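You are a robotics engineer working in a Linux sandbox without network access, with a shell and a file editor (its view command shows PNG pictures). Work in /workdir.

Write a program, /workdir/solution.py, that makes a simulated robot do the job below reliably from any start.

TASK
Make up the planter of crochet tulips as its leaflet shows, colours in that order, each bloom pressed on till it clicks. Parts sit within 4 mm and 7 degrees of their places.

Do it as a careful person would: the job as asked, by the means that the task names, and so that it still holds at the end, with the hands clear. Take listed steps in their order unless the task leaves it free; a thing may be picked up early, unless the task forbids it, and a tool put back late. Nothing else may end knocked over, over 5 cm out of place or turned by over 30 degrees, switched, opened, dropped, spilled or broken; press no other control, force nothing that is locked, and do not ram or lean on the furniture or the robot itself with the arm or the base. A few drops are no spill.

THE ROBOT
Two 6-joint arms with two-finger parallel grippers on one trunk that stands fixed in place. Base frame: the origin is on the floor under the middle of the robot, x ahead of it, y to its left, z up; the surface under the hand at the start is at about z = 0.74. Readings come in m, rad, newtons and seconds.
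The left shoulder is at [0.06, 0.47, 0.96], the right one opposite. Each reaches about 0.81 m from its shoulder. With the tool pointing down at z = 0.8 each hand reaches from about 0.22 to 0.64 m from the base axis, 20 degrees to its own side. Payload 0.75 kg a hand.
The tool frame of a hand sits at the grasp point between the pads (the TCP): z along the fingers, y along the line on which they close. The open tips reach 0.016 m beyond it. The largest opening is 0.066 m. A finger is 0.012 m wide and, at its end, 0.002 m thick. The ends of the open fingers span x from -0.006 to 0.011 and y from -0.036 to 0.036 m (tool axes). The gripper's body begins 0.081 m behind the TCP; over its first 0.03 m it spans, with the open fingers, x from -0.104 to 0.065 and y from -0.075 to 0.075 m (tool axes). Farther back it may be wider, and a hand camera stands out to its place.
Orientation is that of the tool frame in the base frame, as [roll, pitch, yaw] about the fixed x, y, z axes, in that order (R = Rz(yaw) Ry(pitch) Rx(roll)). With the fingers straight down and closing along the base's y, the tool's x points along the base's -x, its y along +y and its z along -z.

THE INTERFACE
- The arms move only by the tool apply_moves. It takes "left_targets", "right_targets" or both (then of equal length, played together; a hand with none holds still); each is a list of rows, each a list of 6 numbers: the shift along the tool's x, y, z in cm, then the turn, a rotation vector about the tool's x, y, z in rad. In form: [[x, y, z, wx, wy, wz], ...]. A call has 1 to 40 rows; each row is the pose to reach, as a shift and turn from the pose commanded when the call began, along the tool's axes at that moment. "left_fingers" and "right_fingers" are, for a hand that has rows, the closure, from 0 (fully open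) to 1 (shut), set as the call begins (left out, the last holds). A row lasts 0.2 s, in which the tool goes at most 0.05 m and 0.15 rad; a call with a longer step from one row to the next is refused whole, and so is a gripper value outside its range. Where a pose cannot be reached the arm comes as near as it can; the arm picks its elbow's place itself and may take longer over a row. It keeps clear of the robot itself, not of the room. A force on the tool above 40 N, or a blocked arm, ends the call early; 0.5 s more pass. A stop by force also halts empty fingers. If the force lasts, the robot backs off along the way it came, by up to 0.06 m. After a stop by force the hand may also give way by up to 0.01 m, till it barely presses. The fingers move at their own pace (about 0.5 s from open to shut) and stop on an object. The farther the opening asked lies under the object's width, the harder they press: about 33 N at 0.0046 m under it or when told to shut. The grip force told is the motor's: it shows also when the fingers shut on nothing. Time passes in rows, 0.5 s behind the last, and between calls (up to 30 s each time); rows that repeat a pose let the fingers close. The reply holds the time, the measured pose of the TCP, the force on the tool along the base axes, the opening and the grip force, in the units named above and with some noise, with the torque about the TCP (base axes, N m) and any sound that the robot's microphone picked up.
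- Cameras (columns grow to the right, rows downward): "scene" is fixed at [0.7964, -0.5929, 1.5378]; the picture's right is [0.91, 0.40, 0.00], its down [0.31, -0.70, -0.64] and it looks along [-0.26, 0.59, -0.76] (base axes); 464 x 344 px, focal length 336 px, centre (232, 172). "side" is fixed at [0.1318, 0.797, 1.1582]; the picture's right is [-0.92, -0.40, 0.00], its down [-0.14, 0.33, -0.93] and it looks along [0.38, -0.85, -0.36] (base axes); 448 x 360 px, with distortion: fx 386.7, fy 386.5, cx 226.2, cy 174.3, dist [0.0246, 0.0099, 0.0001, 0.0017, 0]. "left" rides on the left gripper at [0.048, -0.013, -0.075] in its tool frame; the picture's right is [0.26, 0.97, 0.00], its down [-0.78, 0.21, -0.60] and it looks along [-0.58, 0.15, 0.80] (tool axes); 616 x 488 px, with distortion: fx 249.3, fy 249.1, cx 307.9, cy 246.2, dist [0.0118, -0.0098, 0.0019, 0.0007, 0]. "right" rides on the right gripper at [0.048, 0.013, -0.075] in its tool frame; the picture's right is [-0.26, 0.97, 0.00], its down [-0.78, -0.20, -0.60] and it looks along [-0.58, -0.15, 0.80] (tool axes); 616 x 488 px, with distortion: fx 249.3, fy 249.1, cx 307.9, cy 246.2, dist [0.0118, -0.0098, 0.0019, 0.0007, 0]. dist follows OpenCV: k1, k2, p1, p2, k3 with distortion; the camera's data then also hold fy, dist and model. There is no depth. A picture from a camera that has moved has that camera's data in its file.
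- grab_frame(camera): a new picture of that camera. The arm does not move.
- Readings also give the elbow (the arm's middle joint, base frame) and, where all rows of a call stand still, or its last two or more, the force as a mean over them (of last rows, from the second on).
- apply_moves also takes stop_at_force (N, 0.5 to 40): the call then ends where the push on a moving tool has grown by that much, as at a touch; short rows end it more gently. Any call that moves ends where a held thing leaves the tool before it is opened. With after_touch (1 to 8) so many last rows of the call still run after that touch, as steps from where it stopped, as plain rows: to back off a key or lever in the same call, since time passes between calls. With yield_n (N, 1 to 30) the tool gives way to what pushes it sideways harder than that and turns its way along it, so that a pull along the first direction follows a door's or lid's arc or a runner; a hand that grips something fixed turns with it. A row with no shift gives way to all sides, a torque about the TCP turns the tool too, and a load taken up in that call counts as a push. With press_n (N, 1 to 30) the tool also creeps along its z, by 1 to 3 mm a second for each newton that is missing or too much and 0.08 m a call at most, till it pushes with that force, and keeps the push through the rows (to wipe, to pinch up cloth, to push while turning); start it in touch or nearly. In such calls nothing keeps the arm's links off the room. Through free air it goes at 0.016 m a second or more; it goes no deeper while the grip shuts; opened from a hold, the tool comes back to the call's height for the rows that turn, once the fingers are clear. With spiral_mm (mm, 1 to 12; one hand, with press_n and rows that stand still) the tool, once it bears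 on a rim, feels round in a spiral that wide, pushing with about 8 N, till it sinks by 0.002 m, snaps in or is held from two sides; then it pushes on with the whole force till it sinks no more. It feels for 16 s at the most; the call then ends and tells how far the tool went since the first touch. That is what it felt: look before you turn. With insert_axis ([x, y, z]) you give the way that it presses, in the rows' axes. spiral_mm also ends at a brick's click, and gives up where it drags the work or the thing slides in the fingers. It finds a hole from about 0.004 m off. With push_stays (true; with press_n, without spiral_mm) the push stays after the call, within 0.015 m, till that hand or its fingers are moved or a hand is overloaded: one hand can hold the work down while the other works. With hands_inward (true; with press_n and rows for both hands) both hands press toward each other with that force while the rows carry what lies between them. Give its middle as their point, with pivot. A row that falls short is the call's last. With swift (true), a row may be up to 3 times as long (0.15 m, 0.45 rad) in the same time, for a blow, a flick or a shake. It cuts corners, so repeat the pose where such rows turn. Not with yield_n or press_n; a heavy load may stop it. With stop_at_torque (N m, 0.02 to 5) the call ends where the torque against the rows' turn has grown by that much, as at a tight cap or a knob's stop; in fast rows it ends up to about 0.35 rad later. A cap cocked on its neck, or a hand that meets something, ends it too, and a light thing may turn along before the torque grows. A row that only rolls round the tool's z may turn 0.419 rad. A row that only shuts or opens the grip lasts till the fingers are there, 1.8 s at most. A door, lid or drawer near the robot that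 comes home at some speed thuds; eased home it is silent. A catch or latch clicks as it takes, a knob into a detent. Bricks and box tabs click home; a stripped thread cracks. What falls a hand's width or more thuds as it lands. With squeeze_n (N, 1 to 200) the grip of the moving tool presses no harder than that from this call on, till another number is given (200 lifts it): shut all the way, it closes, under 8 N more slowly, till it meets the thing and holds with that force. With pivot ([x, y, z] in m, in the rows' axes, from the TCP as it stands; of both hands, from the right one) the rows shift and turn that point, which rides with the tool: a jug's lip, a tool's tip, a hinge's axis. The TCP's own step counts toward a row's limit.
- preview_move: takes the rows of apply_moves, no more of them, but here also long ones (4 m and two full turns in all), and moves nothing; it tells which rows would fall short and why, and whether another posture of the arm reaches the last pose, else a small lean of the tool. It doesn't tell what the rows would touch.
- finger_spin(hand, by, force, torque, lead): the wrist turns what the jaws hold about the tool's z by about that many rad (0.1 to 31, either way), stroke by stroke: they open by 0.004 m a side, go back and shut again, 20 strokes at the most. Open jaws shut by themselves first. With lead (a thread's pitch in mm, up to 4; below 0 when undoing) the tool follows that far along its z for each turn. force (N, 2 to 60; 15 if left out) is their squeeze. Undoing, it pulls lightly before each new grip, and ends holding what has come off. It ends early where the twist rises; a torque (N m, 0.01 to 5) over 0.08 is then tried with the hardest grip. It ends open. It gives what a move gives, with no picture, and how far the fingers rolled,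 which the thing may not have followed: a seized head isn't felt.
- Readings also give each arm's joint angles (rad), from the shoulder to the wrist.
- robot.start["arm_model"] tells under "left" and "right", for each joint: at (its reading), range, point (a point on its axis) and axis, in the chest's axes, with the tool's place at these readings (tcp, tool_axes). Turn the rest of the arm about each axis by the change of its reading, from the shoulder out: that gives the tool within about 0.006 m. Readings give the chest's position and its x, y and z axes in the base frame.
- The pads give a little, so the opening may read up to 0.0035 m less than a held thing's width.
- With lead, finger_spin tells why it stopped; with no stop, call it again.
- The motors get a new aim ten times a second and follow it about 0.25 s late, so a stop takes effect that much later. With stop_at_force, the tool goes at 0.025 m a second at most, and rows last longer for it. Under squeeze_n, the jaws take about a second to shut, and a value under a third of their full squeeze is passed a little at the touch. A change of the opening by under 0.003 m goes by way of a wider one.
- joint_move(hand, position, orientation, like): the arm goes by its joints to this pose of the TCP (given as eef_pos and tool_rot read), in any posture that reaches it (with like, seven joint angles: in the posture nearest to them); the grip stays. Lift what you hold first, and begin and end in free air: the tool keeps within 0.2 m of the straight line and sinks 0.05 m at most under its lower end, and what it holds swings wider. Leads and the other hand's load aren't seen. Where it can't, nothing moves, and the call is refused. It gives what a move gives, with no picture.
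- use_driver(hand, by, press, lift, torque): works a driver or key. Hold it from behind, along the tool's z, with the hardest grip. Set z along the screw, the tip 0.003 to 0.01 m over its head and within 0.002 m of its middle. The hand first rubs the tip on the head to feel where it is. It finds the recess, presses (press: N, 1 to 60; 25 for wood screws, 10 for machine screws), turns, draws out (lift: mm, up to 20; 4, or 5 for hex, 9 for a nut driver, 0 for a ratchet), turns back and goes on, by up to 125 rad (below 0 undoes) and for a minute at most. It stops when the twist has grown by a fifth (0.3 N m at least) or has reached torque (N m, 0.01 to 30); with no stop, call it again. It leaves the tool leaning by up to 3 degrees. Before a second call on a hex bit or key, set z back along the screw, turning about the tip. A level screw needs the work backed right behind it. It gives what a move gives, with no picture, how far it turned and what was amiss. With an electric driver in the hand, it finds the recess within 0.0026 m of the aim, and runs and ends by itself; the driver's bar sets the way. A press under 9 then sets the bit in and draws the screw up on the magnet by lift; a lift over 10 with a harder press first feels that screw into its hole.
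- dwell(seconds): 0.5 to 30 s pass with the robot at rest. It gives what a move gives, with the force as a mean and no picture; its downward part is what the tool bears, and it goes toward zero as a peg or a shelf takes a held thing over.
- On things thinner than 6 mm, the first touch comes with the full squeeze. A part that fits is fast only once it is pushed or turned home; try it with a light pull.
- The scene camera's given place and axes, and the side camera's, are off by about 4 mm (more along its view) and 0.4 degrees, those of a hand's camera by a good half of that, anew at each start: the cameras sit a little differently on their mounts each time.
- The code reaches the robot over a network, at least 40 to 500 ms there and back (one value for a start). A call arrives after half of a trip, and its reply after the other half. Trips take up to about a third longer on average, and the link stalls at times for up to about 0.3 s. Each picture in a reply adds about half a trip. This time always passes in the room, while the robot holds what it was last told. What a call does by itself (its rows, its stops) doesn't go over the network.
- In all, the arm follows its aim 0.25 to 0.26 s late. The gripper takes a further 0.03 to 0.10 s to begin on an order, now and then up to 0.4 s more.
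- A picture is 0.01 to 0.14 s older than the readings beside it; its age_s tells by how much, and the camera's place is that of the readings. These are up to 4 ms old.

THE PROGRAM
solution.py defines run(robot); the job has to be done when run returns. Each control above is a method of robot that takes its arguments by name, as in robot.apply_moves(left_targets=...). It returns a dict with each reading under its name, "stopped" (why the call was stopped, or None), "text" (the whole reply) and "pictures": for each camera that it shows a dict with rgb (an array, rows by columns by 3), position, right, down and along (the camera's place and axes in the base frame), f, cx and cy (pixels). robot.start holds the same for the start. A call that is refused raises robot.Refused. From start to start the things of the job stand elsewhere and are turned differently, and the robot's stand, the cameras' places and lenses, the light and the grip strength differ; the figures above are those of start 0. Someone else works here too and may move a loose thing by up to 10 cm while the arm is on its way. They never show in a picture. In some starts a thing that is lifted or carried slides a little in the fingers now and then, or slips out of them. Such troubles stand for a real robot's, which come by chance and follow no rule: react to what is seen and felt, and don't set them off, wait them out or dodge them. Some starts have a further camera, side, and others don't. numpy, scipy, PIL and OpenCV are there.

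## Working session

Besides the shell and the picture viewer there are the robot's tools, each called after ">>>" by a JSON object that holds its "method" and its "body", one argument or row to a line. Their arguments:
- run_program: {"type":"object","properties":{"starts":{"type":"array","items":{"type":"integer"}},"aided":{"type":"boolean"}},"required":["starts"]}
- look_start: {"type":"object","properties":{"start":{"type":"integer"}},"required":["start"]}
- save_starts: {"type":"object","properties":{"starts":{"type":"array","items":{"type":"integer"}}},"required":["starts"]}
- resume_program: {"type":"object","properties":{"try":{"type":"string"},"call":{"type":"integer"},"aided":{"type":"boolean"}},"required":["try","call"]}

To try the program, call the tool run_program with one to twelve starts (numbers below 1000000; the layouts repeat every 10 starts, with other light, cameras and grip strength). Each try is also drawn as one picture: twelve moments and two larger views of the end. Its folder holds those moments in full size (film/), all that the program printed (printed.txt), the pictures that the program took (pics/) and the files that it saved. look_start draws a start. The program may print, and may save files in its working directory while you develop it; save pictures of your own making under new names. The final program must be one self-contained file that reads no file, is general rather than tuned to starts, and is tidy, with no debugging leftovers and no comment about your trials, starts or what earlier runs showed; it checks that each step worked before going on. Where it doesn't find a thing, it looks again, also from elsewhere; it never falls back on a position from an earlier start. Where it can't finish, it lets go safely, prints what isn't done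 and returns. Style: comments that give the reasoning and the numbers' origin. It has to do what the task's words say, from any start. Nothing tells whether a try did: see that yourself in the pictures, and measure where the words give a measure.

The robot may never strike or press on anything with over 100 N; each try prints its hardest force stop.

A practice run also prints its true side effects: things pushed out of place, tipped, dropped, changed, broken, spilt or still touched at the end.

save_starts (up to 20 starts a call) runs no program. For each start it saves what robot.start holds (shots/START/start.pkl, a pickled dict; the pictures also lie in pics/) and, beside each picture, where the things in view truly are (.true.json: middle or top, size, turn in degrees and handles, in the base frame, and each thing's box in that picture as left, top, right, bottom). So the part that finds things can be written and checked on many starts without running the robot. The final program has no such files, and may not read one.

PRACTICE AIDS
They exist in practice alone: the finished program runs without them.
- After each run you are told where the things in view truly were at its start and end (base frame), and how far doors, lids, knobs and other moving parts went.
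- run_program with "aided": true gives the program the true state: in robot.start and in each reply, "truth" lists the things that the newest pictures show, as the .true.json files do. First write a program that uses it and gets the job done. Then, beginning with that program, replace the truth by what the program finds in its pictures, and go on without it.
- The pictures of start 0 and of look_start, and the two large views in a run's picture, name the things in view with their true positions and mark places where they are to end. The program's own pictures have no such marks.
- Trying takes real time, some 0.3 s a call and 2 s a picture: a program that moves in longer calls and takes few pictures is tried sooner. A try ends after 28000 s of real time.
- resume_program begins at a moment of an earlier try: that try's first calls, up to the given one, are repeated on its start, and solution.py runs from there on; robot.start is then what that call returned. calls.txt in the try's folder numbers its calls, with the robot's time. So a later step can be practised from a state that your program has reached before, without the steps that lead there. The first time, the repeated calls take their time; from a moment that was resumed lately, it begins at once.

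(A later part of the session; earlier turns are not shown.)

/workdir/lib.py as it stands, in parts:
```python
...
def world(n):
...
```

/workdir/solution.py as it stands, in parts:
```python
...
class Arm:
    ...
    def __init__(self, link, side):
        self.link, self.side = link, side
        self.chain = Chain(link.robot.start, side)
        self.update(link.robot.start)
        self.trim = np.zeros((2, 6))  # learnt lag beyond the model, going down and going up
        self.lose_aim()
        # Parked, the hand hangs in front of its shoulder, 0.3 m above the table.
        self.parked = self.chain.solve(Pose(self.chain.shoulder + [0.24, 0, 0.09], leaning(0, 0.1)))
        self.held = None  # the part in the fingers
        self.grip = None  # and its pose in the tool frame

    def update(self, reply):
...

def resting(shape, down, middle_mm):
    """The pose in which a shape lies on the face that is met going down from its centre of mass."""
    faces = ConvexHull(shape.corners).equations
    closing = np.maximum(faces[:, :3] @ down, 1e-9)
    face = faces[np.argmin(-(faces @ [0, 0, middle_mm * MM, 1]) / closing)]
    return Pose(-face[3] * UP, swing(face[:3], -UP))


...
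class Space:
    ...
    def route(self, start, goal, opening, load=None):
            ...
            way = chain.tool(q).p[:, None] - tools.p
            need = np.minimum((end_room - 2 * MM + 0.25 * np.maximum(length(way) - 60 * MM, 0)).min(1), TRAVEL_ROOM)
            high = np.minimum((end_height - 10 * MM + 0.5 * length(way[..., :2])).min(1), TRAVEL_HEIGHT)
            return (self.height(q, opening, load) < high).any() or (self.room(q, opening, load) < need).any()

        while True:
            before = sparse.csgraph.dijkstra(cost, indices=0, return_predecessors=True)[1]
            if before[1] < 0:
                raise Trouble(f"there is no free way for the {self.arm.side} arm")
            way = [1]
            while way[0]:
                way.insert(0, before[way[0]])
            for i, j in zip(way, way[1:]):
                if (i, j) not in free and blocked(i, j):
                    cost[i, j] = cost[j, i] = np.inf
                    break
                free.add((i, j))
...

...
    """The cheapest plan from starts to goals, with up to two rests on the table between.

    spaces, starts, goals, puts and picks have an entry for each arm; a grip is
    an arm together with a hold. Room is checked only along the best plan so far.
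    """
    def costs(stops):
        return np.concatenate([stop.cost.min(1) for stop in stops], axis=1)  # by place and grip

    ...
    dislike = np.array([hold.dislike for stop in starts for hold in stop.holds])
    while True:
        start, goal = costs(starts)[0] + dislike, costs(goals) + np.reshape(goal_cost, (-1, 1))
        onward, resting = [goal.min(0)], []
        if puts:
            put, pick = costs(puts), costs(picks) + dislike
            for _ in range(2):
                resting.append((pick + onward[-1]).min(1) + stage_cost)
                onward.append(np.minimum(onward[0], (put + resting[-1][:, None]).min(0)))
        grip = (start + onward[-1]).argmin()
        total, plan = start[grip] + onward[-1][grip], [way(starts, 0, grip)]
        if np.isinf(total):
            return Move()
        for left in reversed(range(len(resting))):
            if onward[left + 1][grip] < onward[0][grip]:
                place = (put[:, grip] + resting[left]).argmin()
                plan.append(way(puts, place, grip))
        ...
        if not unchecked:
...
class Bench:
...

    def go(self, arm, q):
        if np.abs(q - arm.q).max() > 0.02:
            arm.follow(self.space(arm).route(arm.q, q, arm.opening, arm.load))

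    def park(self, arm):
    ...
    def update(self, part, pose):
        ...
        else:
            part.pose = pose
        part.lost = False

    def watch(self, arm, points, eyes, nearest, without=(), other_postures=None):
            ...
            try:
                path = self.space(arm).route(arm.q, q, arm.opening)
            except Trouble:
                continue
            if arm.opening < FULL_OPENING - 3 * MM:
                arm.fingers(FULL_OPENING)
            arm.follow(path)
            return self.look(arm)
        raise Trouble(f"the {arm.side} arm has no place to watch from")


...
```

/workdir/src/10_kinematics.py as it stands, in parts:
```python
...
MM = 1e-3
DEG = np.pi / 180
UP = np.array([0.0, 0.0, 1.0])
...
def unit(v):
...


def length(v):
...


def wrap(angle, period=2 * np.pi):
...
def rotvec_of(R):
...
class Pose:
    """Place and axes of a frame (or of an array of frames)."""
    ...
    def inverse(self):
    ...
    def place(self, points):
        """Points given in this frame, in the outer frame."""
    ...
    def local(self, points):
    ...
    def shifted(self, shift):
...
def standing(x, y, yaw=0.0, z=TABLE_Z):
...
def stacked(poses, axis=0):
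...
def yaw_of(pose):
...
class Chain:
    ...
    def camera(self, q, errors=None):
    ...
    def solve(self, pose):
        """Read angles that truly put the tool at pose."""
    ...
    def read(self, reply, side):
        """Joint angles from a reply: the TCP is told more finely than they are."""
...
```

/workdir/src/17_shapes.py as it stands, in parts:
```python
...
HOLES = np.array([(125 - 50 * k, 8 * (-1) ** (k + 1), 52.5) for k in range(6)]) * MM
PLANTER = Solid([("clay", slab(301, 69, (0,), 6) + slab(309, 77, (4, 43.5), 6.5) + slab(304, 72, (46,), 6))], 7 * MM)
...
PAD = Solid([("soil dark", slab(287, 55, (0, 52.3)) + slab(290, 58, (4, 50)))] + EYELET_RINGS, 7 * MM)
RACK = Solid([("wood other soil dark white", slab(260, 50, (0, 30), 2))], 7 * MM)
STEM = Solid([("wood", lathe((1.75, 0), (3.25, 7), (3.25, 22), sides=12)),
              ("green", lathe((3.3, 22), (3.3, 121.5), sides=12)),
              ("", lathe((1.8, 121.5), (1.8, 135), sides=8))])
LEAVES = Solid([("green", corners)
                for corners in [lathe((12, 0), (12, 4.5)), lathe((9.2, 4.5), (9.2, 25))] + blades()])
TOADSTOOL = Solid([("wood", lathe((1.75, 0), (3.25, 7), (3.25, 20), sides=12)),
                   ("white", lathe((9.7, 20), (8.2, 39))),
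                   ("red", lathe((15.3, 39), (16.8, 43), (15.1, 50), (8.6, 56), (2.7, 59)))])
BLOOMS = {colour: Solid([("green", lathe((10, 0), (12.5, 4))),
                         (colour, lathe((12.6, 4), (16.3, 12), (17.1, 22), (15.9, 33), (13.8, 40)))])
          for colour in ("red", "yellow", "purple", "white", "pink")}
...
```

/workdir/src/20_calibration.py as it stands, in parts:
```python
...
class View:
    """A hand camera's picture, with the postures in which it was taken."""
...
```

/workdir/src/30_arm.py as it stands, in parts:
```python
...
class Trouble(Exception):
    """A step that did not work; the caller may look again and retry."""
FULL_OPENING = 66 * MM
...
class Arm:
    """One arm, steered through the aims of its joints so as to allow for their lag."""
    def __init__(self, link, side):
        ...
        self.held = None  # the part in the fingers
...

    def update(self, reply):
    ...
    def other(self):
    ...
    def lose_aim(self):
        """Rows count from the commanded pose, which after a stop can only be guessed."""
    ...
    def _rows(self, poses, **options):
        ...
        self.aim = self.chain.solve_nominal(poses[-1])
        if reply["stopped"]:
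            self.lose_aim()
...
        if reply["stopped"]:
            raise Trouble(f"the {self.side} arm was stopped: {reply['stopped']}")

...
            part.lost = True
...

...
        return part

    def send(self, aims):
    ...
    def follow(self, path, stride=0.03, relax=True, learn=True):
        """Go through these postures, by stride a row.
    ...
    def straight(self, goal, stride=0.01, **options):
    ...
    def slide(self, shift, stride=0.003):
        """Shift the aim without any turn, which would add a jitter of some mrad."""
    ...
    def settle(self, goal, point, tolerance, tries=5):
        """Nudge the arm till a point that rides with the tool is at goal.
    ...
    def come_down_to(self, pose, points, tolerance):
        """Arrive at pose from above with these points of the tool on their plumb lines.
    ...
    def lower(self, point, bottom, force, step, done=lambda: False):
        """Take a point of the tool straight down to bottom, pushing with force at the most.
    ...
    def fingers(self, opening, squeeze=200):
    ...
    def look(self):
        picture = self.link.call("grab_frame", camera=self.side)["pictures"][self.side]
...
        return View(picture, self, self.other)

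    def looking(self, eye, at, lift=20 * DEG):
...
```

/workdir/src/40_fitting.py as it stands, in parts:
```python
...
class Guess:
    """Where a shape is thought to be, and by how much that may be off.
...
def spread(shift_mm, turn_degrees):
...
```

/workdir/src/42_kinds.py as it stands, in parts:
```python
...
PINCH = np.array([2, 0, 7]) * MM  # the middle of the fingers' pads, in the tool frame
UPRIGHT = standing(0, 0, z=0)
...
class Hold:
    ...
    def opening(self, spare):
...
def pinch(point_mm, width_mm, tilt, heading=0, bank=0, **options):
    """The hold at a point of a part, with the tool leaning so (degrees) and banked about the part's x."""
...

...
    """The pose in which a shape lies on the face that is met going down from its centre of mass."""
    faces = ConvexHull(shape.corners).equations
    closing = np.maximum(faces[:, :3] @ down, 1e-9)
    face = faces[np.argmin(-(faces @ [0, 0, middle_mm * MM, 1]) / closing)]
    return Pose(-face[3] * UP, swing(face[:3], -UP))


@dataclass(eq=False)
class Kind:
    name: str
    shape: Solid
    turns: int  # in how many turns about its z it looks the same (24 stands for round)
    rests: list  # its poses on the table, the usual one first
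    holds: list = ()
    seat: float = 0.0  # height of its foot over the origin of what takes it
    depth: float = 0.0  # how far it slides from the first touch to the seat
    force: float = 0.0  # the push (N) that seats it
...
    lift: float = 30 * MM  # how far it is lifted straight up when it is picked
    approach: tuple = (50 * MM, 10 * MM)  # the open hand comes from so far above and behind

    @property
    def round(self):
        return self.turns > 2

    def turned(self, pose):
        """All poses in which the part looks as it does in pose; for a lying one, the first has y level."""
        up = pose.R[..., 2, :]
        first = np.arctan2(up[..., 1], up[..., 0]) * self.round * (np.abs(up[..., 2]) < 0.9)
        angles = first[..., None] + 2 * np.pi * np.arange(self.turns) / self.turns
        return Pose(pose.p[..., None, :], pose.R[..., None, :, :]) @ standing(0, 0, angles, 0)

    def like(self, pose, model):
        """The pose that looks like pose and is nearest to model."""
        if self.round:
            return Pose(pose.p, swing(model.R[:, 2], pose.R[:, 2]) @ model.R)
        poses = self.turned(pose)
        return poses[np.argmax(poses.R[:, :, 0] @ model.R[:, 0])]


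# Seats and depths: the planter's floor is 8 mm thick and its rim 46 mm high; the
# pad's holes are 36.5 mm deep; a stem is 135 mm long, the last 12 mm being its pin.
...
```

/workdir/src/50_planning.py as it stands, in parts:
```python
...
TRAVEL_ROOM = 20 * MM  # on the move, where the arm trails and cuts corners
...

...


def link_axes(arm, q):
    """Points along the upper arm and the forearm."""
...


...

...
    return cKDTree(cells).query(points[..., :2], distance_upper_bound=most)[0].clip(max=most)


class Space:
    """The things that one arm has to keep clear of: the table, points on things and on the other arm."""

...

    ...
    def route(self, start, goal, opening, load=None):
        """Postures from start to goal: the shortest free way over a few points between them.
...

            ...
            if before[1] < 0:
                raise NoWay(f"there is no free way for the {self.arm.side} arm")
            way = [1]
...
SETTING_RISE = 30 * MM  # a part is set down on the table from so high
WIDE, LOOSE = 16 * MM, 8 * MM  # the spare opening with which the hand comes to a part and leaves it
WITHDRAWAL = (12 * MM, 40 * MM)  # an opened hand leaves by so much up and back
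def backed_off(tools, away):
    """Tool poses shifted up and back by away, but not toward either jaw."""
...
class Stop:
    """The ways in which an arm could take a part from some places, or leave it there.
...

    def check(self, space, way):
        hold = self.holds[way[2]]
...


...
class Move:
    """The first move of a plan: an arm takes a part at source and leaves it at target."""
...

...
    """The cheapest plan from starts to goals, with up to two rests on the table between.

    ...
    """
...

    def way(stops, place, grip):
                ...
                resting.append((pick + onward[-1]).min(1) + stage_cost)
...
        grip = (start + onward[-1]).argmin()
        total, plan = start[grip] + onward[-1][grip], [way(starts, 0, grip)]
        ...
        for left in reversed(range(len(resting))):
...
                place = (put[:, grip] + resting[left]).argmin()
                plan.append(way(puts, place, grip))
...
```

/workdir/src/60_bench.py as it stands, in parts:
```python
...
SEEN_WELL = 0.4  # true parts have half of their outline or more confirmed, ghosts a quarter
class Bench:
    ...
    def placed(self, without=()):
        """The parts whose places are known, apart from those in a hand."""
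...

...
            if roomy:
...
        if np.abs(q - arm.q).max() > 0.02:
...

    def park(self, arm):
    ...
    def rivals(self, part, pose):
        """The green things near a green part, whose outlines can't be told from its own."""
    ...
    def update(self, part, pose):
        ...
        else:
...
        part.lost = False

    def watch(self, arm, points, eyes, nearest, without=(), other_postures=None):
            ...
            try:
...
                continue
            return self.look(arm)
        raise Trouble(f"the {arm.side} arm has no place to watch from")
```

View /workdir/v/m.png

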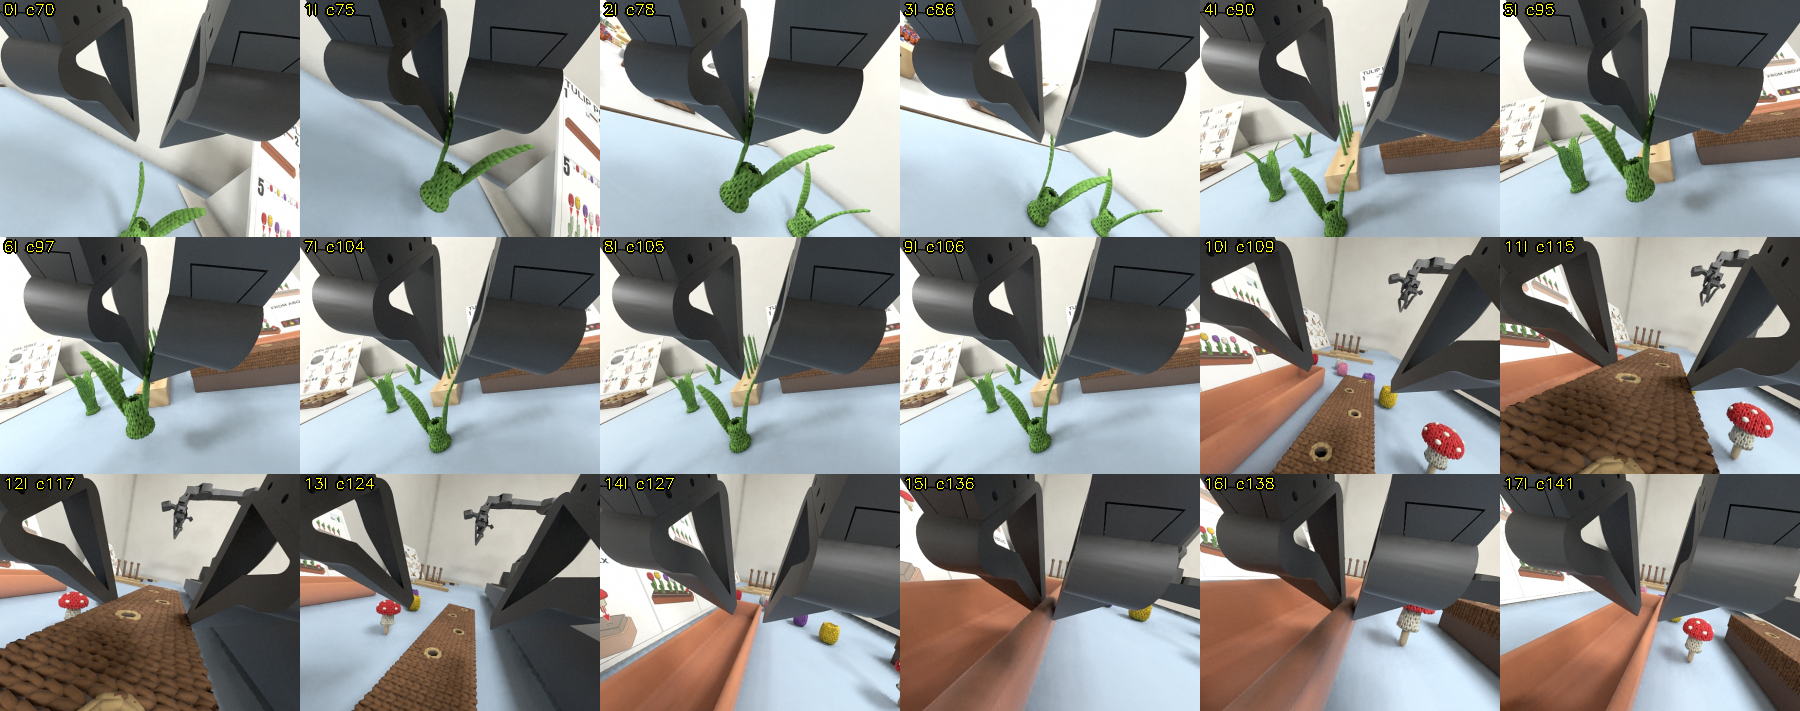

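```bash
cd /workdir
python3 - <<'EOF'
p='/workdir/src/42_kinds.py'; s=open(p).read()
a=s.index('# Seats and depths')
b=s.index('@dataclass(eq=False)\nclass Part')
s=s[:a]+'''def lying(shape, middle_mm, down=(1, 0, 0)):
    return resting(shape, unit(down), middle_mm)


# Seats and depths: the planter's floor is 8 mm thick and its rim 46 mm high; the
# pad's holes are 36.5 mm deep; a stem is 135 mm long, the last 12 mm being its pin.
# The pad is pinched by its top 13 mm, which stay above the rim. The fingers must
# lean by 40 degrees or more to keep the hand off a stem that rises above them.
# Tilts of 90 degrees and more serve for a part that has fallen over.
PLANTER_KIND = Kind("planter", PLANTER, 2, [UPRIGHT],
                    [pinch((along, wall, 38), 7.8, tilt, heading, dislike=(along / 45) ** 2)
                     for along in range(-100, 101, 20) for wall in (-34.6, 34.6)
                     for tilt in (15, 32, 44) for heading in (0, 180)], lift=0)
RACK_KIND = Kind("rack", RACK, 2, [UPRIGHT])
PAD_KIND = Kind("pad", PAD, 2, [UPRIGHT],
                [pinch((along, 0, height), 57.8, tilt, dislike=(along / 50) ** 2) for along in range(20, -81, -20)
                 for height, tilt in ((49.5, 10), (50.5, 25), (51, 36), (51, 45))],
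                seat=8 * MM, depth=38 * MM, force=6, tips=np.array([(-140, 0, 0), (140, 0, 0)]) * MM, aim=0.9 * MM)
STEM_KIND = Kind("stem", STEM, 24, [UPRIGHT.shifted(6 * MM * UP), lying(STEM, 60)],
                 [pinch((0, 0, height), 5.6, tilt, dislike=(height - 54) / 50)
                  for height in (54, 70) for tilt in (38, 46, 54, 62)],
                 seat=16 * MM, depth=36.5 * MM, force=5, lift=45 * MM, approach=(10 * MM, 45 * MM))
# A leaf pair's sleeve can be pinched only with the blades between the jaws. One that
# faces the wrong way for that is first moved by a blade, which slopes by 22 degrees.
LEAVES_KIND = Kind("leaf pair", LEAVES, 2, [UPRIGHT, lying(LEAVES, 24)],
                   [pinch((0, 0, 17), 17.5, tilt, 90) for tilt in (10, 25, 38, 43, 48, 53)]
                   + [pinch((0, 17.5, 46), 2.5, tilt, heading, -22, dislike=0.5, fits=False)
                      for tilt in (45, 55, 65, 90) for heading in (0, 180)],
                   seat=36.5 * MM, depth=98.5 * MM, force=4, aim=0.8 * MM, approach=(50 * MM, 25 * MM))
TOADSTOOL_KIND = Kind("toadstool", TOADSTOOL, 24, [UPRIGHT, lying(TOADSTOOL, 40), lying(TOADSTOOL, 40, UP)],
                      [pinch((0, 0, 44), 32.5, tilt, dislike=abs(tilt - 45) / 100)
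                       for tilt in (10, 25, 35, 45, 55, 65, 90, 130)],
                      seat=32.5 * MM, depth=20 * MM, force=5)
BLOOM_KINDS = {colour: Kind(colour + " bloom", shape, 24, [UPRIGHT, lying(shape, 20), lying(shape, 20, UP)],
                            [pinch((0, 0, 24), 33, tilt, dislike=abs(tilt - 35) / 100)
                             for tilt in (10, 25, 35, 45, 52, 58, 90, 135)],
                            seat=123 * MM, depth=12 * MM, force=14, aim=0.7 * MM)
               for colour, shape in BLOOMS.items()}


'''+s[b:]
s=s.replace('''    lift: float = 30''','''    tips: np.ndarray = field(default_factory=lambda: np.zeros((1, 3)))  # the points that must hit the opening
    aim: float = 0.5 * MM  # and how well: a third of their play
    lift: float = 30''')
s=s.replace('''def resting(shape, down, middle_mm):
    """The pose in which a shape lies on the face that is met going down from its centre of mass."""''','''def lying(shape, middle_mm, down=(1, 0, 0)):
    """The pose in which a shape lies on the face that is met going down from its centre of mass."""''')
s=s.replace('''def lying(shape, middle_mm, down=(1, 0, 0)):
    return resting(shape, unit(down), middle_mm)


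''','')
s+='''

@dataclass(eq=False)
class Slot:
    """A place in the finished planter: on the part in the slot below, shifted by offset."""
    kind: Kind
    below: "Slot" = None
    offset: tuple = (0, 0)
    part: Part = None

    def over(self, pose):
        return pose @ standing(*self.offset, z=self.kind.seat)

    @property
    def pose(self):
        return self.over(self.below.part.pose)

    def planned(self, site):
        """Its pose with the planter at site."""
        return self.over(self.below.planned(site)) if self.below else site
'''
open(p,'w').write(s)

p='/workdir/src/30_arm.py'; s=open(p).read()
s=s.replace('''        self.grip = None  # and its pose in the tool frame
''','''        self.grip = None  # its pose in the tool frame
        self.hold = None  # and how it was taken
''')
s=s.replace('''        if reply["stopped"]:
            self.lose_aim()
            raise Trouble(f"the {self.side} arm was stopped: {reply['stopped']}")
''','''        if reply["stopped"]:
            self.lose_aim()
        self.check_grip()
        if reply["stopped"]:
            raise Trouble(f"the {self.side} arm was stopped: {reply['stopped']}")

    def check_grip(self):
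        if self.held and self.opening < self.hold.width / 2:
            part = self.release()
            part.lost = True
            raise Trouble(f"the {part.kind.name} slipped out of the fingers")

    def release(self):
        """Note that the held part is held no longer."""
        part, self.held = self.held, None
        part.pose = self.tool @ self.grip
        return part
''')
s=s.replace('''        return View(picture, self, self.other)
''','''        for arm in (self, self.other):
            arm.check_grip()
        return View(picture, self, self.other)
''')
open(p,'w').write(s)

p='/workdir/src/50_planning.py'; s=open(p).read()
s=s.replace("def first_move(spaces, starts, goals, goal_cost=0.0, puts=(), picks=(), stage_cost=0.0):","def first_move(spaces, starts, goals, goal_cost=0.0, puts=(), picks=(), stage_cost=0.0, direct=True):")
s=s.replace('''                onward.append(np.minimum(onward[0], (put + resting[-1][:, None]).min(0)))
''','''                via = (put + resting[-1][:, None]).min(0)
                onward.append(np.minimum(onward[0], via))
            if not direct:
                onward[-1] = via
''')
s=s.replace('''            if onward[left + 1][grip] < onward[0][grip]:
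''','''            if onward[left + 1][grip] != onward[0][grip]:
''')
s=s.replace('''    def check(self, space, way):''','''    def check(self, space, way):''')
s=s.replace('''class Space:''','''def level_gaps(things, points):
    """How far each point is from the nearest of things, seen from above (0.1 m at the most)."""
    cells = np.unique(np.round(things[:, :2] / (3 * MM)), axis=0) * 3 * MM
    return cKDTree(cells).query(points[..., :2], distance_upper_bound=0.1)[0].clip(max=0.1)


class Space:''')
open(p,'w').write(s)
EOF
cat > src/70_handling.py <<'EOF'


# ----------------------------------------------------------------------------
# Handling: taking a part, setting it down, fitting it, dragging the planter
# ----------------------------------------------------------------------------

HOVER = 14 * MM  # a part is measured so far above its opening: clear of it, yet close to it in the pictures
# The task allows 4 mm and 7 degrees; the rest is left for the error of measuring.
PLACE_LIMIT, TURN_LIMIT = 3 * MM, 5 * DEG


def misfit(kind, pose, seat):
    """How far a part is off its seat, as a share of what is allowed."""
    turned = length(rotvec_of(kind.like(pose, seat).R @ seat.R.T))
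    return max(length(pose.p - seat.p) / PLACE_LIMIT, turned / TURN_LIMIT)


class Worker(Bench):
    def measure(self, part, views, shift_mm=4):
        """Place a part more exactly. If the views don't confirm it, it is lost."""
        guess = self.guess(part, shift_mm)
        fit([guess], views, 2 * shift_mm * MM)
        if guess.agreement < SEEN_WELL:
            part.lost = True
            raise Trouble(f"the {part.kind.name} is not where it was")
        self.update(part, guess.pose)

    def held_guess(self, arm, floor=0.0):
        """A guess that a part sits in the fingers as it did. It may swing about the line on which they close."""
        tool, part = arm.tool, arm.held
        pose, across = tool @ arm.grip, tool.R[:, 1]
        ahead = unit(np.cross(across, pose.R[:, 2]))
        frame = Pose(tool.place(PINCH), np.c_[ahead, across, np.cross(ahead, across)])
        swivel = 8 if part.kind is LEAVES_KIND else 1
        return Guess(part.kind.shape, pose, spread((2.5, 1.2, 2.5), (1.5, 4, swivel)), frame, floor,
                     self.rivals(part, pose))

    def measure_grip(self, arm, views, floor=0.0):
        guess = self.held_guess(arm, floor)
        fit([guess], views, 5 * MM)
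        if guess.agreement > SEEN_WELL:
            arm.grip = arm.tool.inverse() @ guess.pose

    def grasp(self, part, move):
        """Shut a hand on a part, after a last look at it."""
        arm, kind, hold = move.arm, part.kind, move.hold
        self.park(arm.other)
        if not arm.aim_known:
            self.park(arm)
        self.go(arm, arm.chain.solve(backed_off(move.source @ hold.tool, kind.approach)), hold.opening(WIDE))
        self.measure(part, [self.look(arm)])
        source = kind.like(part.pose, move.source)
        tool = source @ hold.tool
        try:
            arm.straight(backed_off(tool, np.multiply(kind.approach, 0.35)))
            arm.straight(tool, stride=0.005)
            if arm.settle(tool.place(PINCH), PINCH, 1 * MM) > 3 * MM:
                raise Trouble(f"something keeps the hand from the {kind.name}")
            grip = arm.tool.inverse() @ source
            arm.fingers(0)
            if abs(arm.opening - hold.width) > min(3 * MM, hold.width / 2):
                raise Trouble(f"the hand missed the {kind.name}")
        except Trouble:
            part.lost = True
            arm.fingers(hold.opening(WIDE))
            arm.straight(backed_off(arm.tool, kind.approach))
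            raise
        # The jaws draw the part to their middle.
        arm.held, arm.hold = part, hold
        arm.grip = grip.shifted([0, -grip.place(hold.tool.place(PINCH))[1], 0])

    def take(self, part, move):
        arm = move.arm
        self.grasp(part, move)
        arm.straight(arm.tool.shifted(UP * part.kind.lift), stride=0.006)
        self.measure_grip(arm, [self.look(arm)])

    def let_go(self, arm):
        part = arm.release()
        arm.fingers(arm.opening + LOOSE)
        arm.straight(backed_off(arm.tool, WITHDRAWAL), stride=0.006)
        return part

    def set_down(self, arm, target):
        self.go(arm, arm.chain.solve(target.shifted(UP * SETTING_RISE) @ arm.grip.inverse()))
        self.measure_grip(arm, [self.look(arm)])
        arm.straight(target.shifted(UP * 4 * MM) @ arm.grip.inverse(), stride=0.005, relax=False)
        arm.lower(arm.grip.p, target.p, 2, 3 * MM)
        part = self.let_go(arm)
        part.pose = target
        self.measure(part, [self.look(arm)])

    def drag(self, move, path):
        """Slide the planter, which is too heavy to lift, through these poses."""
        arm = move.arm
        self.grasp(self.planter, move)
        try:
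            now = arm.tool
            arm.follow(arm.chain.solve(path @ path[0].inverse() @ now), stride=0.006, learn=False)
        finally:
            if arm.held:
                self.let_go(arm)
        self.measure(self.planter, [self.look(arm), self.watch(arm.other, self.planter.pose.place(
            PAD_KIND.tips + 46 * MM * UP), [], 0.25, [self.planter])], 6)

    def sight(self, arm, slot, way):
        """Measure the held part and what is to take it in the same pictures, from two sides or more.

        The other arm looks on from where it is clear of the tool poses in way.
        """
        kind, host = slot.kind, slot.below.part
        mouth = slot.pose.place(kind.tips + UP * kind.depth)
        points = np.vstack([mouth + UP * rise for rise in (-10 * MM * (host.kind is STEM_KIND), HOVER, HOVER + 8 * MM)])
        nearest = 0.11 + 0.8 * length(kind.tips).max()
        eyes, views = [arm.chain.camera(arm.q).p], []
        for attempt in range(3):
            views.append(self.watch(arm.other, points, eyes, nearest, [host], arm.chain.solve(stacked(way))))
            eyes.append(views[-1].pose.p)
            if not attempt:
                views.append(self.look(arm))
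            held, below = self.held_guess(arm), self.guess(host, 2.5)
            fit([held, below], views, 5 * MM)
            doubt = max(np.hypot(held.doubt(tip), below.doubt(host.pose.local(point)))
                        for tip, point in zip(kind.tips, mouth))
            if min(held.agreement, below.agreement) > SEEN_WELL and doubt < 2 * kind.aim:
                break
        if below.agreement < SEEN_WELL:
            self.planter.lost = True
            raise Trouble(f"the place for the {kind.name} is not where it was")
        if held.agreement < SEEN_WELL:
            raise Trouble(f"the {kind.name} can't be made out in the fingers")
        arm.grip = arm.tool.inverse() @ held.pose
        self.update(host, below.pose)

    def fit_in(self, arm, slot, target):
        """Put the held part in its slot, turned as in target, and let go of it there."""
        kind, snaps = slot.kind, self.link.snaps
        clicks = kind in BLOOM_KINDS.values()

        def tool(rise):
            return kind.like(slot.pose, target) @ standing(0, 0, z=rise) @ arm.grip.inverse()

        def clicked():
            return clicks and self.link.snaps > snaps

        self.go(arm, arm.chain.solve(tool(kind.depth + HOVER)))
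        for _ in range(3):
            self.sight(arm, slot, [tool(kind.depth + HOVER), tool(0), backed_off(tool(0), WITHDRAWAL)])
            if misfit(kind, arm.tool @ arm.grip, slot.pose.shifted(UP * (kind.depth + HOVER))) < 2:
                break
            arm.straight(tool(kind.depth + HOVER), stride=0.004)
        floor = self.pad.skin[:, 2].max() if self.pad.fitted else self.planter.skin[:, 2].max()
        try:
            arm.come_down_to(tool(kind.depth + 3 * MM), arm.grip.place(kind.tips), kind.aim)
            arm.slide(-6 * MM * UP, 2 * MM)
            for _ in range(3):  # a part may slide up in the fingers, and then has to go deeper
                arm.lower(arm.grip.p, slot.pose.p, kind.force, max(kind.depth / 8, 3 * MM), clicked)
                if clicked():
                    break
                expected = arm.tool @ arm.grip
                self.measure_grip(arm, [self.look(arm), self.look(arm.other)], floor + 1 * MM)
                if (arm.tool @ arm.grip).p[2] - expected.p[2] < 1.5 * MM:
                    break
            if not (clicked() if clicks else misfit(kind, arm.tool @ arm.grip, slot.pose) < 1.2):
                raise Trouble(f"the {kind.name} did not go home")
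        except Trouble:
            if arm.held:
                rise = (slot.pose.p - (arm.tool @ arm.grip).p)[2] + kind.depth + HOVER
                arm.straight(arm.tool.shifted(UP * rise), stride=0.005, learn=False)
            raise
        part = self.let_go(arm)
        if part is self.pad and part.pose.R[1, 0] < 0:  # its first hole shall be on the robot's left
            part.pose = part.pose @ standing(0, 0, np.pi, 0)
        elif part is not self.pad:
            part.pose = kind.like(part.pose, slot.pose)
        self.check(slot, part, [self.look(arm), self.look(arm.other)])
        self.park(arm.other)

    def check(self, slot, part, views):
        """Count a part as fitted if the views show it in its slot."""
        part.fitted, slot.part = True, part
        guess = self.guess(part, 2)
        fit([guess], views, 4 * MM)
        if guess.agreement > SEEN_WELL:
            part.pose = part.kind.like(guess.pose, part.pose)
        if guess.agreement < SEEN_WELL or misfit(part.kind, part.pose, slot.pose) > 1:
            part.fitted, slot.part = False, None
            raise Trouble(f"the {part.kind.name} does not sit in its place")
EOF
cat > src/80_job.py <<'EOF'


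# ----------------------------------------------------------------------------
# The job
# ----------------------------------------------------------------------------

RESTING_COST = 2.5  # a rest on the table is worth avoiding as much as a strained posture and a tight gap together
CORRIDOR = 45 * MM  # beside the dragged planter, for the hand on its wall
SPINE = np.outer(np.linspace(-130, 130, 9), [1, 0, 0]) * MM  # the planter lies within PLANTER_RADIUS of these
PLANTER_RADIUS = 43 * MM


def drag_paths(start, sites, bend, count=13):
    """Poses on the ways from start to sites. The larger bend is, the later they go sideways."""
    share = np.linspace(0, 1, count)
    shift, turned = sites.p - start.p, wrap(yaw_of(sites) - yaw_of(start), np.pi)
    return standing(start.p[0] + np.multiply.outer(shift[..., 0], share),
                    start.p[1] + np.multiply.outer(shift[..., 1], share ** bend),
                    yaw_of(start) + np.multiply.outer(turned, share))


class Job(Worker):
    def __init__(self, robot):
        super().__init__(robot)
        self.root = Slot(PLANTER_KIND, part=self.planter)
        self.steps = []  # the leaflet's steps, each a list of slots
        self.path = None  # along which the planter is still to be dragged

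    def read_steps(self, colours):
        pad = Slot(PAD_KIND, self.root)
        stems = [Slot(STEM_KIND, pad, hole[:2]) for hole in HOLES[:5]]
        self.steps = [[pad], stems, [Slot(LEAVES_KIND, stem) for stem in stems],
                      [Slot(BLOOM_KINDS[colour], stem) for colour, stem in zip(colours, stems)],
                      [Slot(TOADSTOOL_KIND, pad, HOLES[5, :2])]]

    @property
    def slots(self):
        return [slot for step in self.steps for slot in step]

    def loose(self, kind=None):
        return [part for part in self.placed([self.planter, self.rack])
                if not part.fitted and kind in (None, part.kind)]

    # -- Where the planter is to be filled --

    def choose_site(self):
        """Find the place for the planter at which all parts are easiest to fit, and the way there.

        The arms reach neither all of its holes from one side nor all parts from the other.
        """
        start = self.planter.pose
        x, y, turned = np.mgrid[0.3:0.62:0.02, -0.16:0.2:0.02, -45:46:15].reshape(3, -1)
        sites = standing(np.r_[start.p[0], x], np.r_[start.p[1], y], yaw_of(start) + np.r_[0, turned] * DEG)
        sites = sites @ standing(0, 0, np.pi * (sites.R[:, 1, 0] < 0), 0)
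        fixed = np.vstack([self.clutter.skin, self.rack.skin])
        start_gap = level_gaps(fixed, start.place(SPINE)).min() - PLANTER_RADIUS
        bends, costs = (1, 3, 8), []
        for bend in bends:
            spines = drag_paths(start, sites, bend).place(SPINE)
            gaps = level_gaps(fixed, spines).min(-1) - PLANTER_RADIUS
            cost = np.where(gaps.min(1) > min(15 * MM, start_gap - 2 * MM), 0.1 * bend, np.inf)
            cost += 2 * np.clip(1 - gaps[:, -1] / (50 * MM), 0, 1)
            free = np.isfinite(cost)
            for part in self.loose():
                if part.kind is not STEM_KIND:
                    in_way = level_gaps(part.skin, spines[free]).min((1, 2)) < PLANTER_RADIUS + CORRIDOR
                    cost[free] += in_way * RESTING_COST * (2 if part.kind is TOADSTOOL_KIND else 1)
            costs.append(cost)
        cost = np.min(costs, axis=0) + 2 + 8 * length(sites.p - start.p) + np.abs(np.r_[0, turned]) / 15
        cost[0] = 2 * np.clip(1 - start_gap / (50 * MM), 0, 1)
        free = np.flatnonzero(np.isfinite(cost))
        for slot in self.slots:
            cost[free] += self.fitting_cost(slot, sites[free])
        best = cost.argmin()
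        self.path = drag_paths(start, sites[best], bends[np.argmin(costs, axis=0)[best]]) if best else None

    def fitting_cost(self, slot, sites):
        """The arms' strain in filling a slot with the planter at each site, with a rest on the way if need be."""
        kind, costs = slot.kind, []
        holds = [hold for hold in kind.holds if hold.fits and (kind is not STEM_KIND or hold.dislike == 0)]
        dislike = np.array([hold.dislike for hold in holds])
        for arm in self.arms:
            goal = Stop(arm, kind, slot.planned(sites), holds, kind.depth + HOVER).cost + dislike
            if kind is TOADSTOOL_KIND:  # the flowers beside it leave room only for a hand that comes from across
                goal = goal[:, [5, 6, 7, 17, 18, 19]]
            starts = Stop(arm, kind, stacked([part.pose for part in self.loose(kind)]), holds).cost.min(1)
            rest = np.inf if kind is STEM_KIND else RESTING_COST * (2 if kind is TOADSTOOL_KIND else 1)
            costs.append((goal.min(1) + np.minimum(np.median(starts, axis=0), rest)).min(1))
        return np.minimum(np.min(costs, axis=0), 30)

    def move_planter(self):
        """One move toward having the planter at its site: clear a part away, or drag it a stretch."""
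        spines = self.path.place(SPINE).reshape(-1, 3)
        in_way = [part for part in self.loose() if part.kind is not STEM_KIND
                  and level_gaps(part.skin, spines).min() < PLANTER_RADIUS + CORRIDOR]
        moves = [(self.plan(part, self.slot_for(part), direct=False), part) for part in in_way]
        if moves:
            return self.carry_out(*min(moves, key=lambda pair: pair[0].cost), None)
        start, holds = self.planter.pose, PLANTER_KIND.holds
        path = self.path[length(self.path.p - start.p).argmin():]
        share = np.linspace(0, 1, len(path.p))
        # The way begins where the planter truly is, and joins the planned one at its end.
        first = PLANTER_KIND.like(start, path[0])
        path = standing(*(path.p + np.outer(1 - share, first.p - path[0].p)).T[:2],
                        yaw_of(path) + (1 - share) * wrap(yaw_of(first) - yaw_of(path[0])))
        if len(path.p) < 3:
            self.path = None
            return
        stops = [[Stop(arm, PLANTER_KIND, poses, holds, rise) for arm in self.arms]
                 for poses, rise in ((path[:1], None), (path[2:], 0))]
        for stop in stops[0] + stops[1]:
            stop.cost[:, 1] = np.inf  # it can't be turned end for end
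        move = first_move(self.spaces(self.planter), *stops, goal_cost=6 * (1 - share[2:]) + 2 * (share[2:] < 1))
        if not move.arm:
            raise Trouble("no hand can drag the planter")
        self.drag(move, path[:length(path.p - move.target.p).argmin() + 1])

    # -- Planning the moves of one part --

    def spaces(self, part, without=()):
        return [self.space(arm, [part, *without], [arm.other.parked]) for arm in self.arms]

    def slot_for(self, part):
        return next(slot for slot in self.slots if slot.kind is part.kind and not slot.part)

    def resting_places(self, part):
        """Free places on the table for a part, and what speaks against each."""
        kind, random = part.kind, np.random.default_rng(0)
        upright = part.pose.R[2, 2] > 0.9
        # A toadstool stands only on its point, and a stem not at all; all else is best left standing.
        rests = kind.rests[1:2] if kind in (TOADSTOOL_KIND, STEM_KIND) else kind.rests[:1 if upright else 2]
        x, y, yaw = random.uniform((0.2, -0.42, 0), (0.66, 0.6, 2 * np.pi), (1500 if kind.round else 6000, 3)).T
        places = standing(x, y, yaw) @ stacked(rests)[random.integers(len(rests), size=len(x))]
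        things = [self.clutter.skin] + [other.skin for other in self.placed([part])]
        skin = kind.shape.skin
        footprints = places.place(skin[random.choice(len(skin), 60)].tolist() + kind.shape.corners[::7].tolist())
        gaps = level_gaps(np.vstack(things), footprints).min(1)
        if self.path:
            spines = self.path.place(SPINE).reshape(-1, 3)
            gaps = np.minimum(gaps, level_gaps(spines, footprints, 0.2).min(1) - PLANTER_RADIUS - CORRIDOR)
        free = gaps > 12 * MM
        return places[free], RESTING_COST + 2 * np.clip(1 - gaps[free] / (60 * MM), 0, 1) ** 2

    def plan(self, part, slot, direct=True):
        """The first move of the best plan that brings a part to a slot; if not direct, by way of a rest."""
        kind, holds, spaces = part.kind, list(part.kind.holds), self.spaces(part)
        holder = next((arm for arm in self.arms if arm.held is part), None)
        if holder:
            holds.append(Hold(holder.grip.inverse(), holder.hold.width, fits=holder.hold.fits))
        seat = slot.pose if direct else slot.planned(self.path[-1] if self.path else self.planter.pose)
        starts = [Stop(arm, kind, part.pose[None], holds) for arm in self.arms]
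        goals = [Stop(arm, kind, seat[None], holds, kind.depth + HOVER) for arm in self.arms]
        for start, goal in zip(starts, goals):
            goal.cost[..., [not hold.fits for hold in holds]] = np.inf
            if not direct:  # the planter is not yet there
                goal.checked = set(np.ndindex(goal.cost.shape))
            if holder:
                start.cost[:], start.checked = np.inf, {(0, 0, len(holds) - 1)}
                start.cost[0, 0, -1] = 0 if start.arm is holder else np.inf
        move = first_move(spaces, starts, goals) if direct else Move()
        if move.cost > RESTING_COST * (3 if kind in (STEM_KIND, TOADSTOOL_KIND) else 1.5):
            places, cost = self.resting_places(part)
            puts, picks = ([Stop(arm, kind, places, holds, rise) for arm in self.arms] for rise in (SETTING_RISE, None))
            for pick in picks:
                pick.cost[..., len(kind.holds):] = np.inf
            move = first_move(spaces, starts, goals, 0.0, puts, picks, cost, direct) if len(cost) else move
        return move

    def carry_out(self, move, part, slot):
        if not move.arm:
            raise Trouble(f"there is no way to move the {part.kind.name}")
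        if move.arm.held is not part:
            self.take(part, move)
        if move.last:
            self.fit_in(move.arm, slot, move.target)
        else:
            self.set_down(move.arm, move.target)

    def in_order(self, slots):
        """A step's slots, in an order that keeps the filled ones out of the hand's way."""
        middle = np.mean([part.pose.p for part in self.parts if part.kind in {slot.kind for slot in slots}], axis=0)
        shoulder = min((arm.chain.shoulder for arm in self.arms), key=lambda shoulder: length(shoulder - middle))
        if slots[0].kind is LEAVES_KIND:  # the far row first, since the hand comes from across
            across = self.pad.pose.R[:, 1]
            ahead = across * np.sign(across @ (self.pad.pose.p - shoulder))
            return sorted(slots, key=lambda slot: -round(ahead @ (slot.pose.p - self.pad.pose.p) / (8 * MM)))
        return sorted(slots, key=lambda slot: -length(slot.pose.p - shoulder))

    def advance(self):
        """Make the next move. Returns whether anything was left to do."""
        for arm in self.arms:
            if arm.held:
                slot = self.in_order([slot for slot in self.slots if slot.kind is arm.held.kind and not slot.part])[0]
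                self.carry_out(self.plan(arm.held, slot), arm.held, slot)
                return True
        if self.path:
            self.move_planter()
            return True
        empty = next(filter(None, ([slot for slot in step if not slot.part] for step in self.steps)), None)
        if not empty:
            return False
        for slot in self.in_order(empty):
            moves = [(self.plan(part, slot), part) for part in self.loose(slot.kind)]
            move, part = min(moves, key=lambda pair: pair[0].cost)
            if move.arm:
                break
        self.carry_out(move, part, slot)
        return True
EOF
python3 - <<'EOF'
p='/workdir/src/50_planning.py'; s=open(p).read()
s=s.replace('''def level_gaps(things, points):
    """How far each point is from the nearest of things, seen from above (0.1 m at the most)."""''','''def level_gaps(things, points, most=0.1):
    """How far each point is from the nearest of things, seen from above."""''').replace("distance_upper_bound=0.1)[0].clip(max=0.1)","distance_upper_bound=most)[0].clip(max=most)")
open(p,'w').write(s)
p='/workdir/src/60_bench.py'; s=open(p).read()
s=s.replace('''    def go(self, arm, q):
        if np.abs(q - arm.q).max() > 0.02:
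            arm.follow(self.space(arm).route(arm.q, q, arm.opening, arm.load))
''','''    def go(self, arm, q, opening=None):
        """Take an arm to a posture by a free way, setting the fingers to opening where there is most room."""
        space = self.space(arm)
        if opening is not None and abs(opening - arm.opening) > 2 * MM:
            path = space.route(arm.q, q, min(arm.opening, opening))
            room = space.room(path, max(arm.opening, opening))
            roomy = np.argmax(room >= min(room.max(), TRAVEL_ROOM))
            if roomy:
                arm.follow(path[:roomy + 1])
            arm.fingers(opening)
        if np.abs(q - arm.q).max() > 0.02:
            arm.follow(space.route(arm.q, q, arm.opening, arm.load))
''')
s=s.replace('''            try:
                path = self.space(arm).route(arm.q, q, arm.opening)
            except Trouble:
                continue
            if arm.opening < FULL_OPENING - 3 * MM:
                arm.fingers(FULL_OPENING)
            arm.follow(path)
            return self.look(arm)
''','''            try:
                self.go(arm, q, FULL_OPENING)
            except NoWay:
                continue
            return self.look(arm)
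''')
s=s.replace('''        elif part is not''','''        elif part is not''')
s=s.replace('''            part.pose = pose
        part.lost = False''','''            part.pose = part.kind.like(pose, part.pose) if part.fitted else pose
        part.lost = False''')
open(p,'w').write(s)
p='/workdir/src/50_planning.py'; s=open(p).read()
s=s.replace('raise Trouble(f"there is no free way','raise NoWay(f"there is no free way')
s=s.replace('''def link_axes(''','''class NoWay(Trouble):
    """The arm has not moved, as it found no free way."""


def link_axes(''')
open(p,'w').write(s)
EOF
cat > dev/dry.py <<'EOF'
# kinematic dry run of the whole job on stored worlds:  dry.py N [N...]   (V=1 verbose)
exec(open('/workdir/lib.py').read())
VB=int(os.environ.get('V',0))
def setq(self,pose): self.q=self.chain.solve(pose)
def _follow(self,path,*a,**k): self.q=np.array(path[-1])
Arm.follow=_follow
Arm.settle=lambda self,*a:0
Arm.come_down_to=lambda self,pose,*a:setq(self,pose)
Arm.slide=lambda self,shift,*a:setq(self,self.tool.shifted(shift))
def _lower(self,point,bottom,*a): setq(self,self.tool.shifted(bottom-self.tool.place(point))); self.link.snaps+=1
Arm.lower=_lower
def _fingers(self,o,*a): self.opening=min(o,FULL_OPENING) if o>0 else self.link.width
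Arm.fingers=_fingers
Arm.regain_aim=lambda self:setattr(self,'aim_known',True)
def fit(gs,views,reach=0):
    for g in gs: g.agreement=1; g.covariance=np.eye(6)*1e-10
class Dry(Job):
    def look(self,arm): return types.SimpleNamespace(pose=arm.chain.camera(arm.q))
    def grasp(self,part,move): self.link.width=move.hold.width; super().grasp(part,move)
    def watch(self,arm,points,eyes,*a,**k):
        v=super().watch(arm,points,eyes,*a,**k); m=points.mean(0); d=v.pose.p-m
        if eyes: e=eyes[0]-m; self.out.append('(%d,%d)'%(length(d)*100,abs(wrap(np.arctan2(d[1],d[0])-np.arctan2(e[1],e[0])))/DEG))
        return v
    def carry_out(self,m,part,slot):
        if m.arm:
            t=m.target@m.hold.tool
            self.out.append('%s%s:%s%.1f'%(part.kind.name[:2],'' if m.last else '>[%d,%d]'%tuple(m.target.p[:2]*100),m.arm.side[0].upper(),m.cost)+('h%dt%d'%(np.arctan2(t.R[1,2],t.R[0,2])/DEG,np.arccos(-t.R[2,2])/DEG) if VB else ''))
        super().carry_out(m,part,slot)
    def drag(self,m,path):
        self.out.append('DRAG:%s%.1f@%d[%d,%d,%d]'%(m.arm.side[0].upper(),m.cost,m.hold.tool.place(PINCH)[0]*1e3,*(path.p[-1,:2]*100),yaw_of(path[-1])/DEG)); super().drag(m,path)
def make(n):
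    link,parts,C=world(n); b=Dry(link.robot); b.link=link; b.arms=list(link.arms.values()); b.clutter=C; b.out=[]
    for a in b.arms: a.aim_known=True
    for p in parts:
        q=next(x for x in b.parts if x.kind is p.kind and x.lost); q.pose=p.pose; q.lost=False
    b.read_steps(list(BLOOMS)); return b
def dry(b,tag):
    t0=time.time(); b.choose_site(); b.out.append('site %s %.0fs'%('stay' if not b.path else '[%d,%d,%d]'%(*(b.path.p[-1,:2]*100),yaw_of(b.path[-1])/DEG),time.time()-t0))
    try:
        for k in range(60):
            if not b.advance(): b.out.append('DONE'); break
    except Trouble as t: b.out.append('!!! '+str(t))
    print(tag,' '.join(b.out),'%.0fs'%(time.time()-t0),flush=True)
if __name__=='__main__':
    for n in map(int,sys.argv[1:]): dry(make(n),n)
EOF
export OMP_NUM_THREADS=1 OPENBLAS_NUM_THREADS=1; timeout 550 python3 dev/dry.py 1
```

```text
1 site [60,10,85] 1s pa>[28,10]:L6.8 DRAG:L2.8@40[60,10,85] !!! there is no way to move the pad 4s
```

```bash
cd /workdir; export OMP_NUM_THREADS=1 OPENBLAS_NUM_THREADS=1; cat > /tmp/t.py <<'EOF'
__name__='x'; exec(open('/workdir/dev/dry.py').read())
b=make(int(sys.argv[1]))
S=standing([.6,.47,.47,.42,.38,.38],[.1,.07,.0,.05,.05,.1],np.array([85,90,90,90,90,90])*DEG)
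for s in b.slots: print(s.kind.name,b.fitting_cost(s,S))
fixed=np.vstack([b.clutter.skin,b.rack.skin])
print(level_gaps(fixed,S.place(SPINE)).min(-1)-PLANTER_RADIUS)
c=b.clutter.skin; k=(c[:,0]>.2)&(c[:,0]<.7)&(abs(c[:,1])<.3); print(np.unique(c[k,:2].round(2),axis=0))
EOF
python3 /tmp/t.py 1
```

```text
Traceback (most recent call last):
  File "/tmp/t.py", line 1, in <module>
    __name__='x'; exec(open('/workdir/dev/dry.py').read())
                  ~~~~^^^^^^^^^^^^^^^^^^^^^^^^^^^^^^^^^^^^
  File "<string>", line 2, in <module>
  File "<string>", line 2, in <module>
  File "/workdir/src/42_kinds.py", line 118, in <module>
    @dataclass(eq=False)
     ~~~~~~~~~^^^^^^^^^^
AttributeError: 'NoneType' object has no attribute '__dict__'. Did you mean: '__dir__'?
```

```bash
cd /workdir; export OMP_NUM_THREADS=1 OPENBLAS_NUM_THREADS=1; sed -i 's/    below: "Slot" = None/    below: object = None/' src/42_kinds.py; python3 /tmp/t.py 1
```

```text
pad [4.29 0.01 0.13 0.01 0.01 0.01]
stem [0. 0. 0. 0. 0. 0.]
stem [0. 0. 0. 0. 0. 0.]
stem [0.08 0.   0.   0.   0.   0.  ]
stem [0.14 0.   0.03 0.   0.   0.  ]
stem [0.61 0.02 0.42 0.01 0.   0.  ]
leaf pair [0.31 0.25 0.25 0.25 0.25 0.25]
leaf pair [0.36 0.25 0.25 0.25 0.25 0.25]
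leaf pair [0.49 0.25 0.41 0.25 0.25 0.25]
leaf pair [0.68 0.3  0.97 0.26 0.25 0.25]
leaf pair [2.05 0.74 2.5  0.63 0.42 0.25]
red bloom [2.5  2.5  1.03 1.46 0.93 2.5 ]
yellow bloom [0.16 0.16 0.16 0.16 0.13 0.16]
purple bloom [1.45 0.37 0.05 0.1  0.   0.17]
white bloom [2.61 0.09 0.   0.   0.   0.  ]
pink bloom [0.95 0.   0.   0.   0.   0.  ]
toadstool [0.67 0.16 0.16 0.16 0.09 0.  ]
[0.01 0.01 0.01 0.06 0.06 0.04]
[[ 0.52 -0.03]
 [ 0.52 -0.02]
 [ 0.53  0.01]
 [ 0.53  0.02]
 [ 0.53  0.03]
 [ 0.53  0.04]
 [ 0.53  0.05]
 [ 0.53  0.06]
 [ 0.53  0.07]
 [ 0.53  0.08]
 [ 0.54  0.11]
 [ 0.54  0.12]
 [ 0.54  0.13]
 [ 0.54  0.14]
 [ 0.54  0.15]
 [ 0.54  0.16]
 [ 0.54  0.17]
 [ 0.54  0.18]
 [ 0.54  0.19]
 [ 0.66  0.09]
 [ 0.66  0.1 ]
 [ 0.67  0.18]
 [ 0.67  0.19]
 [ 0.68 -0.16]
 [ 0.68 -0.15]
 [ 0.68 -0.14]
 [ 0.68 -0.13]
 [ 0.68 -0.12]
 [ 0.68 -0.11]
 [ 0.68 -0.1 ]
 [ 0.68 -0.09]
 [ 0.68 -0.08]
 [ 0.68 -0.07]
 [ 0.69 -0.16]
 [ 0.69 -0.15]
 [ 0.69 -0.14]
 [ 0.69 -0.13]
 [ 0.69 -0.12]
 [ 0.69 -0.11]
 [ 0.69 -0.1 ]
 [ 0.69 -0.09]
 [ 0.69 -0.08]
 [ 0.69 -0.07]
 [ 0.69 -0.06]
 [ 0.69 -0.05]
 [ 0.69 -0.04]
 [ 0.69 -0.03]
 [ 0.69 -0.02]
 [ 0.69 -0.01]
 [ 0.69  0.  ]
 [ 0.69  0.01]
 [ 0.69  0.02]
 [ 0.69  0.03]
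 [ 0.69  0.04]]
```

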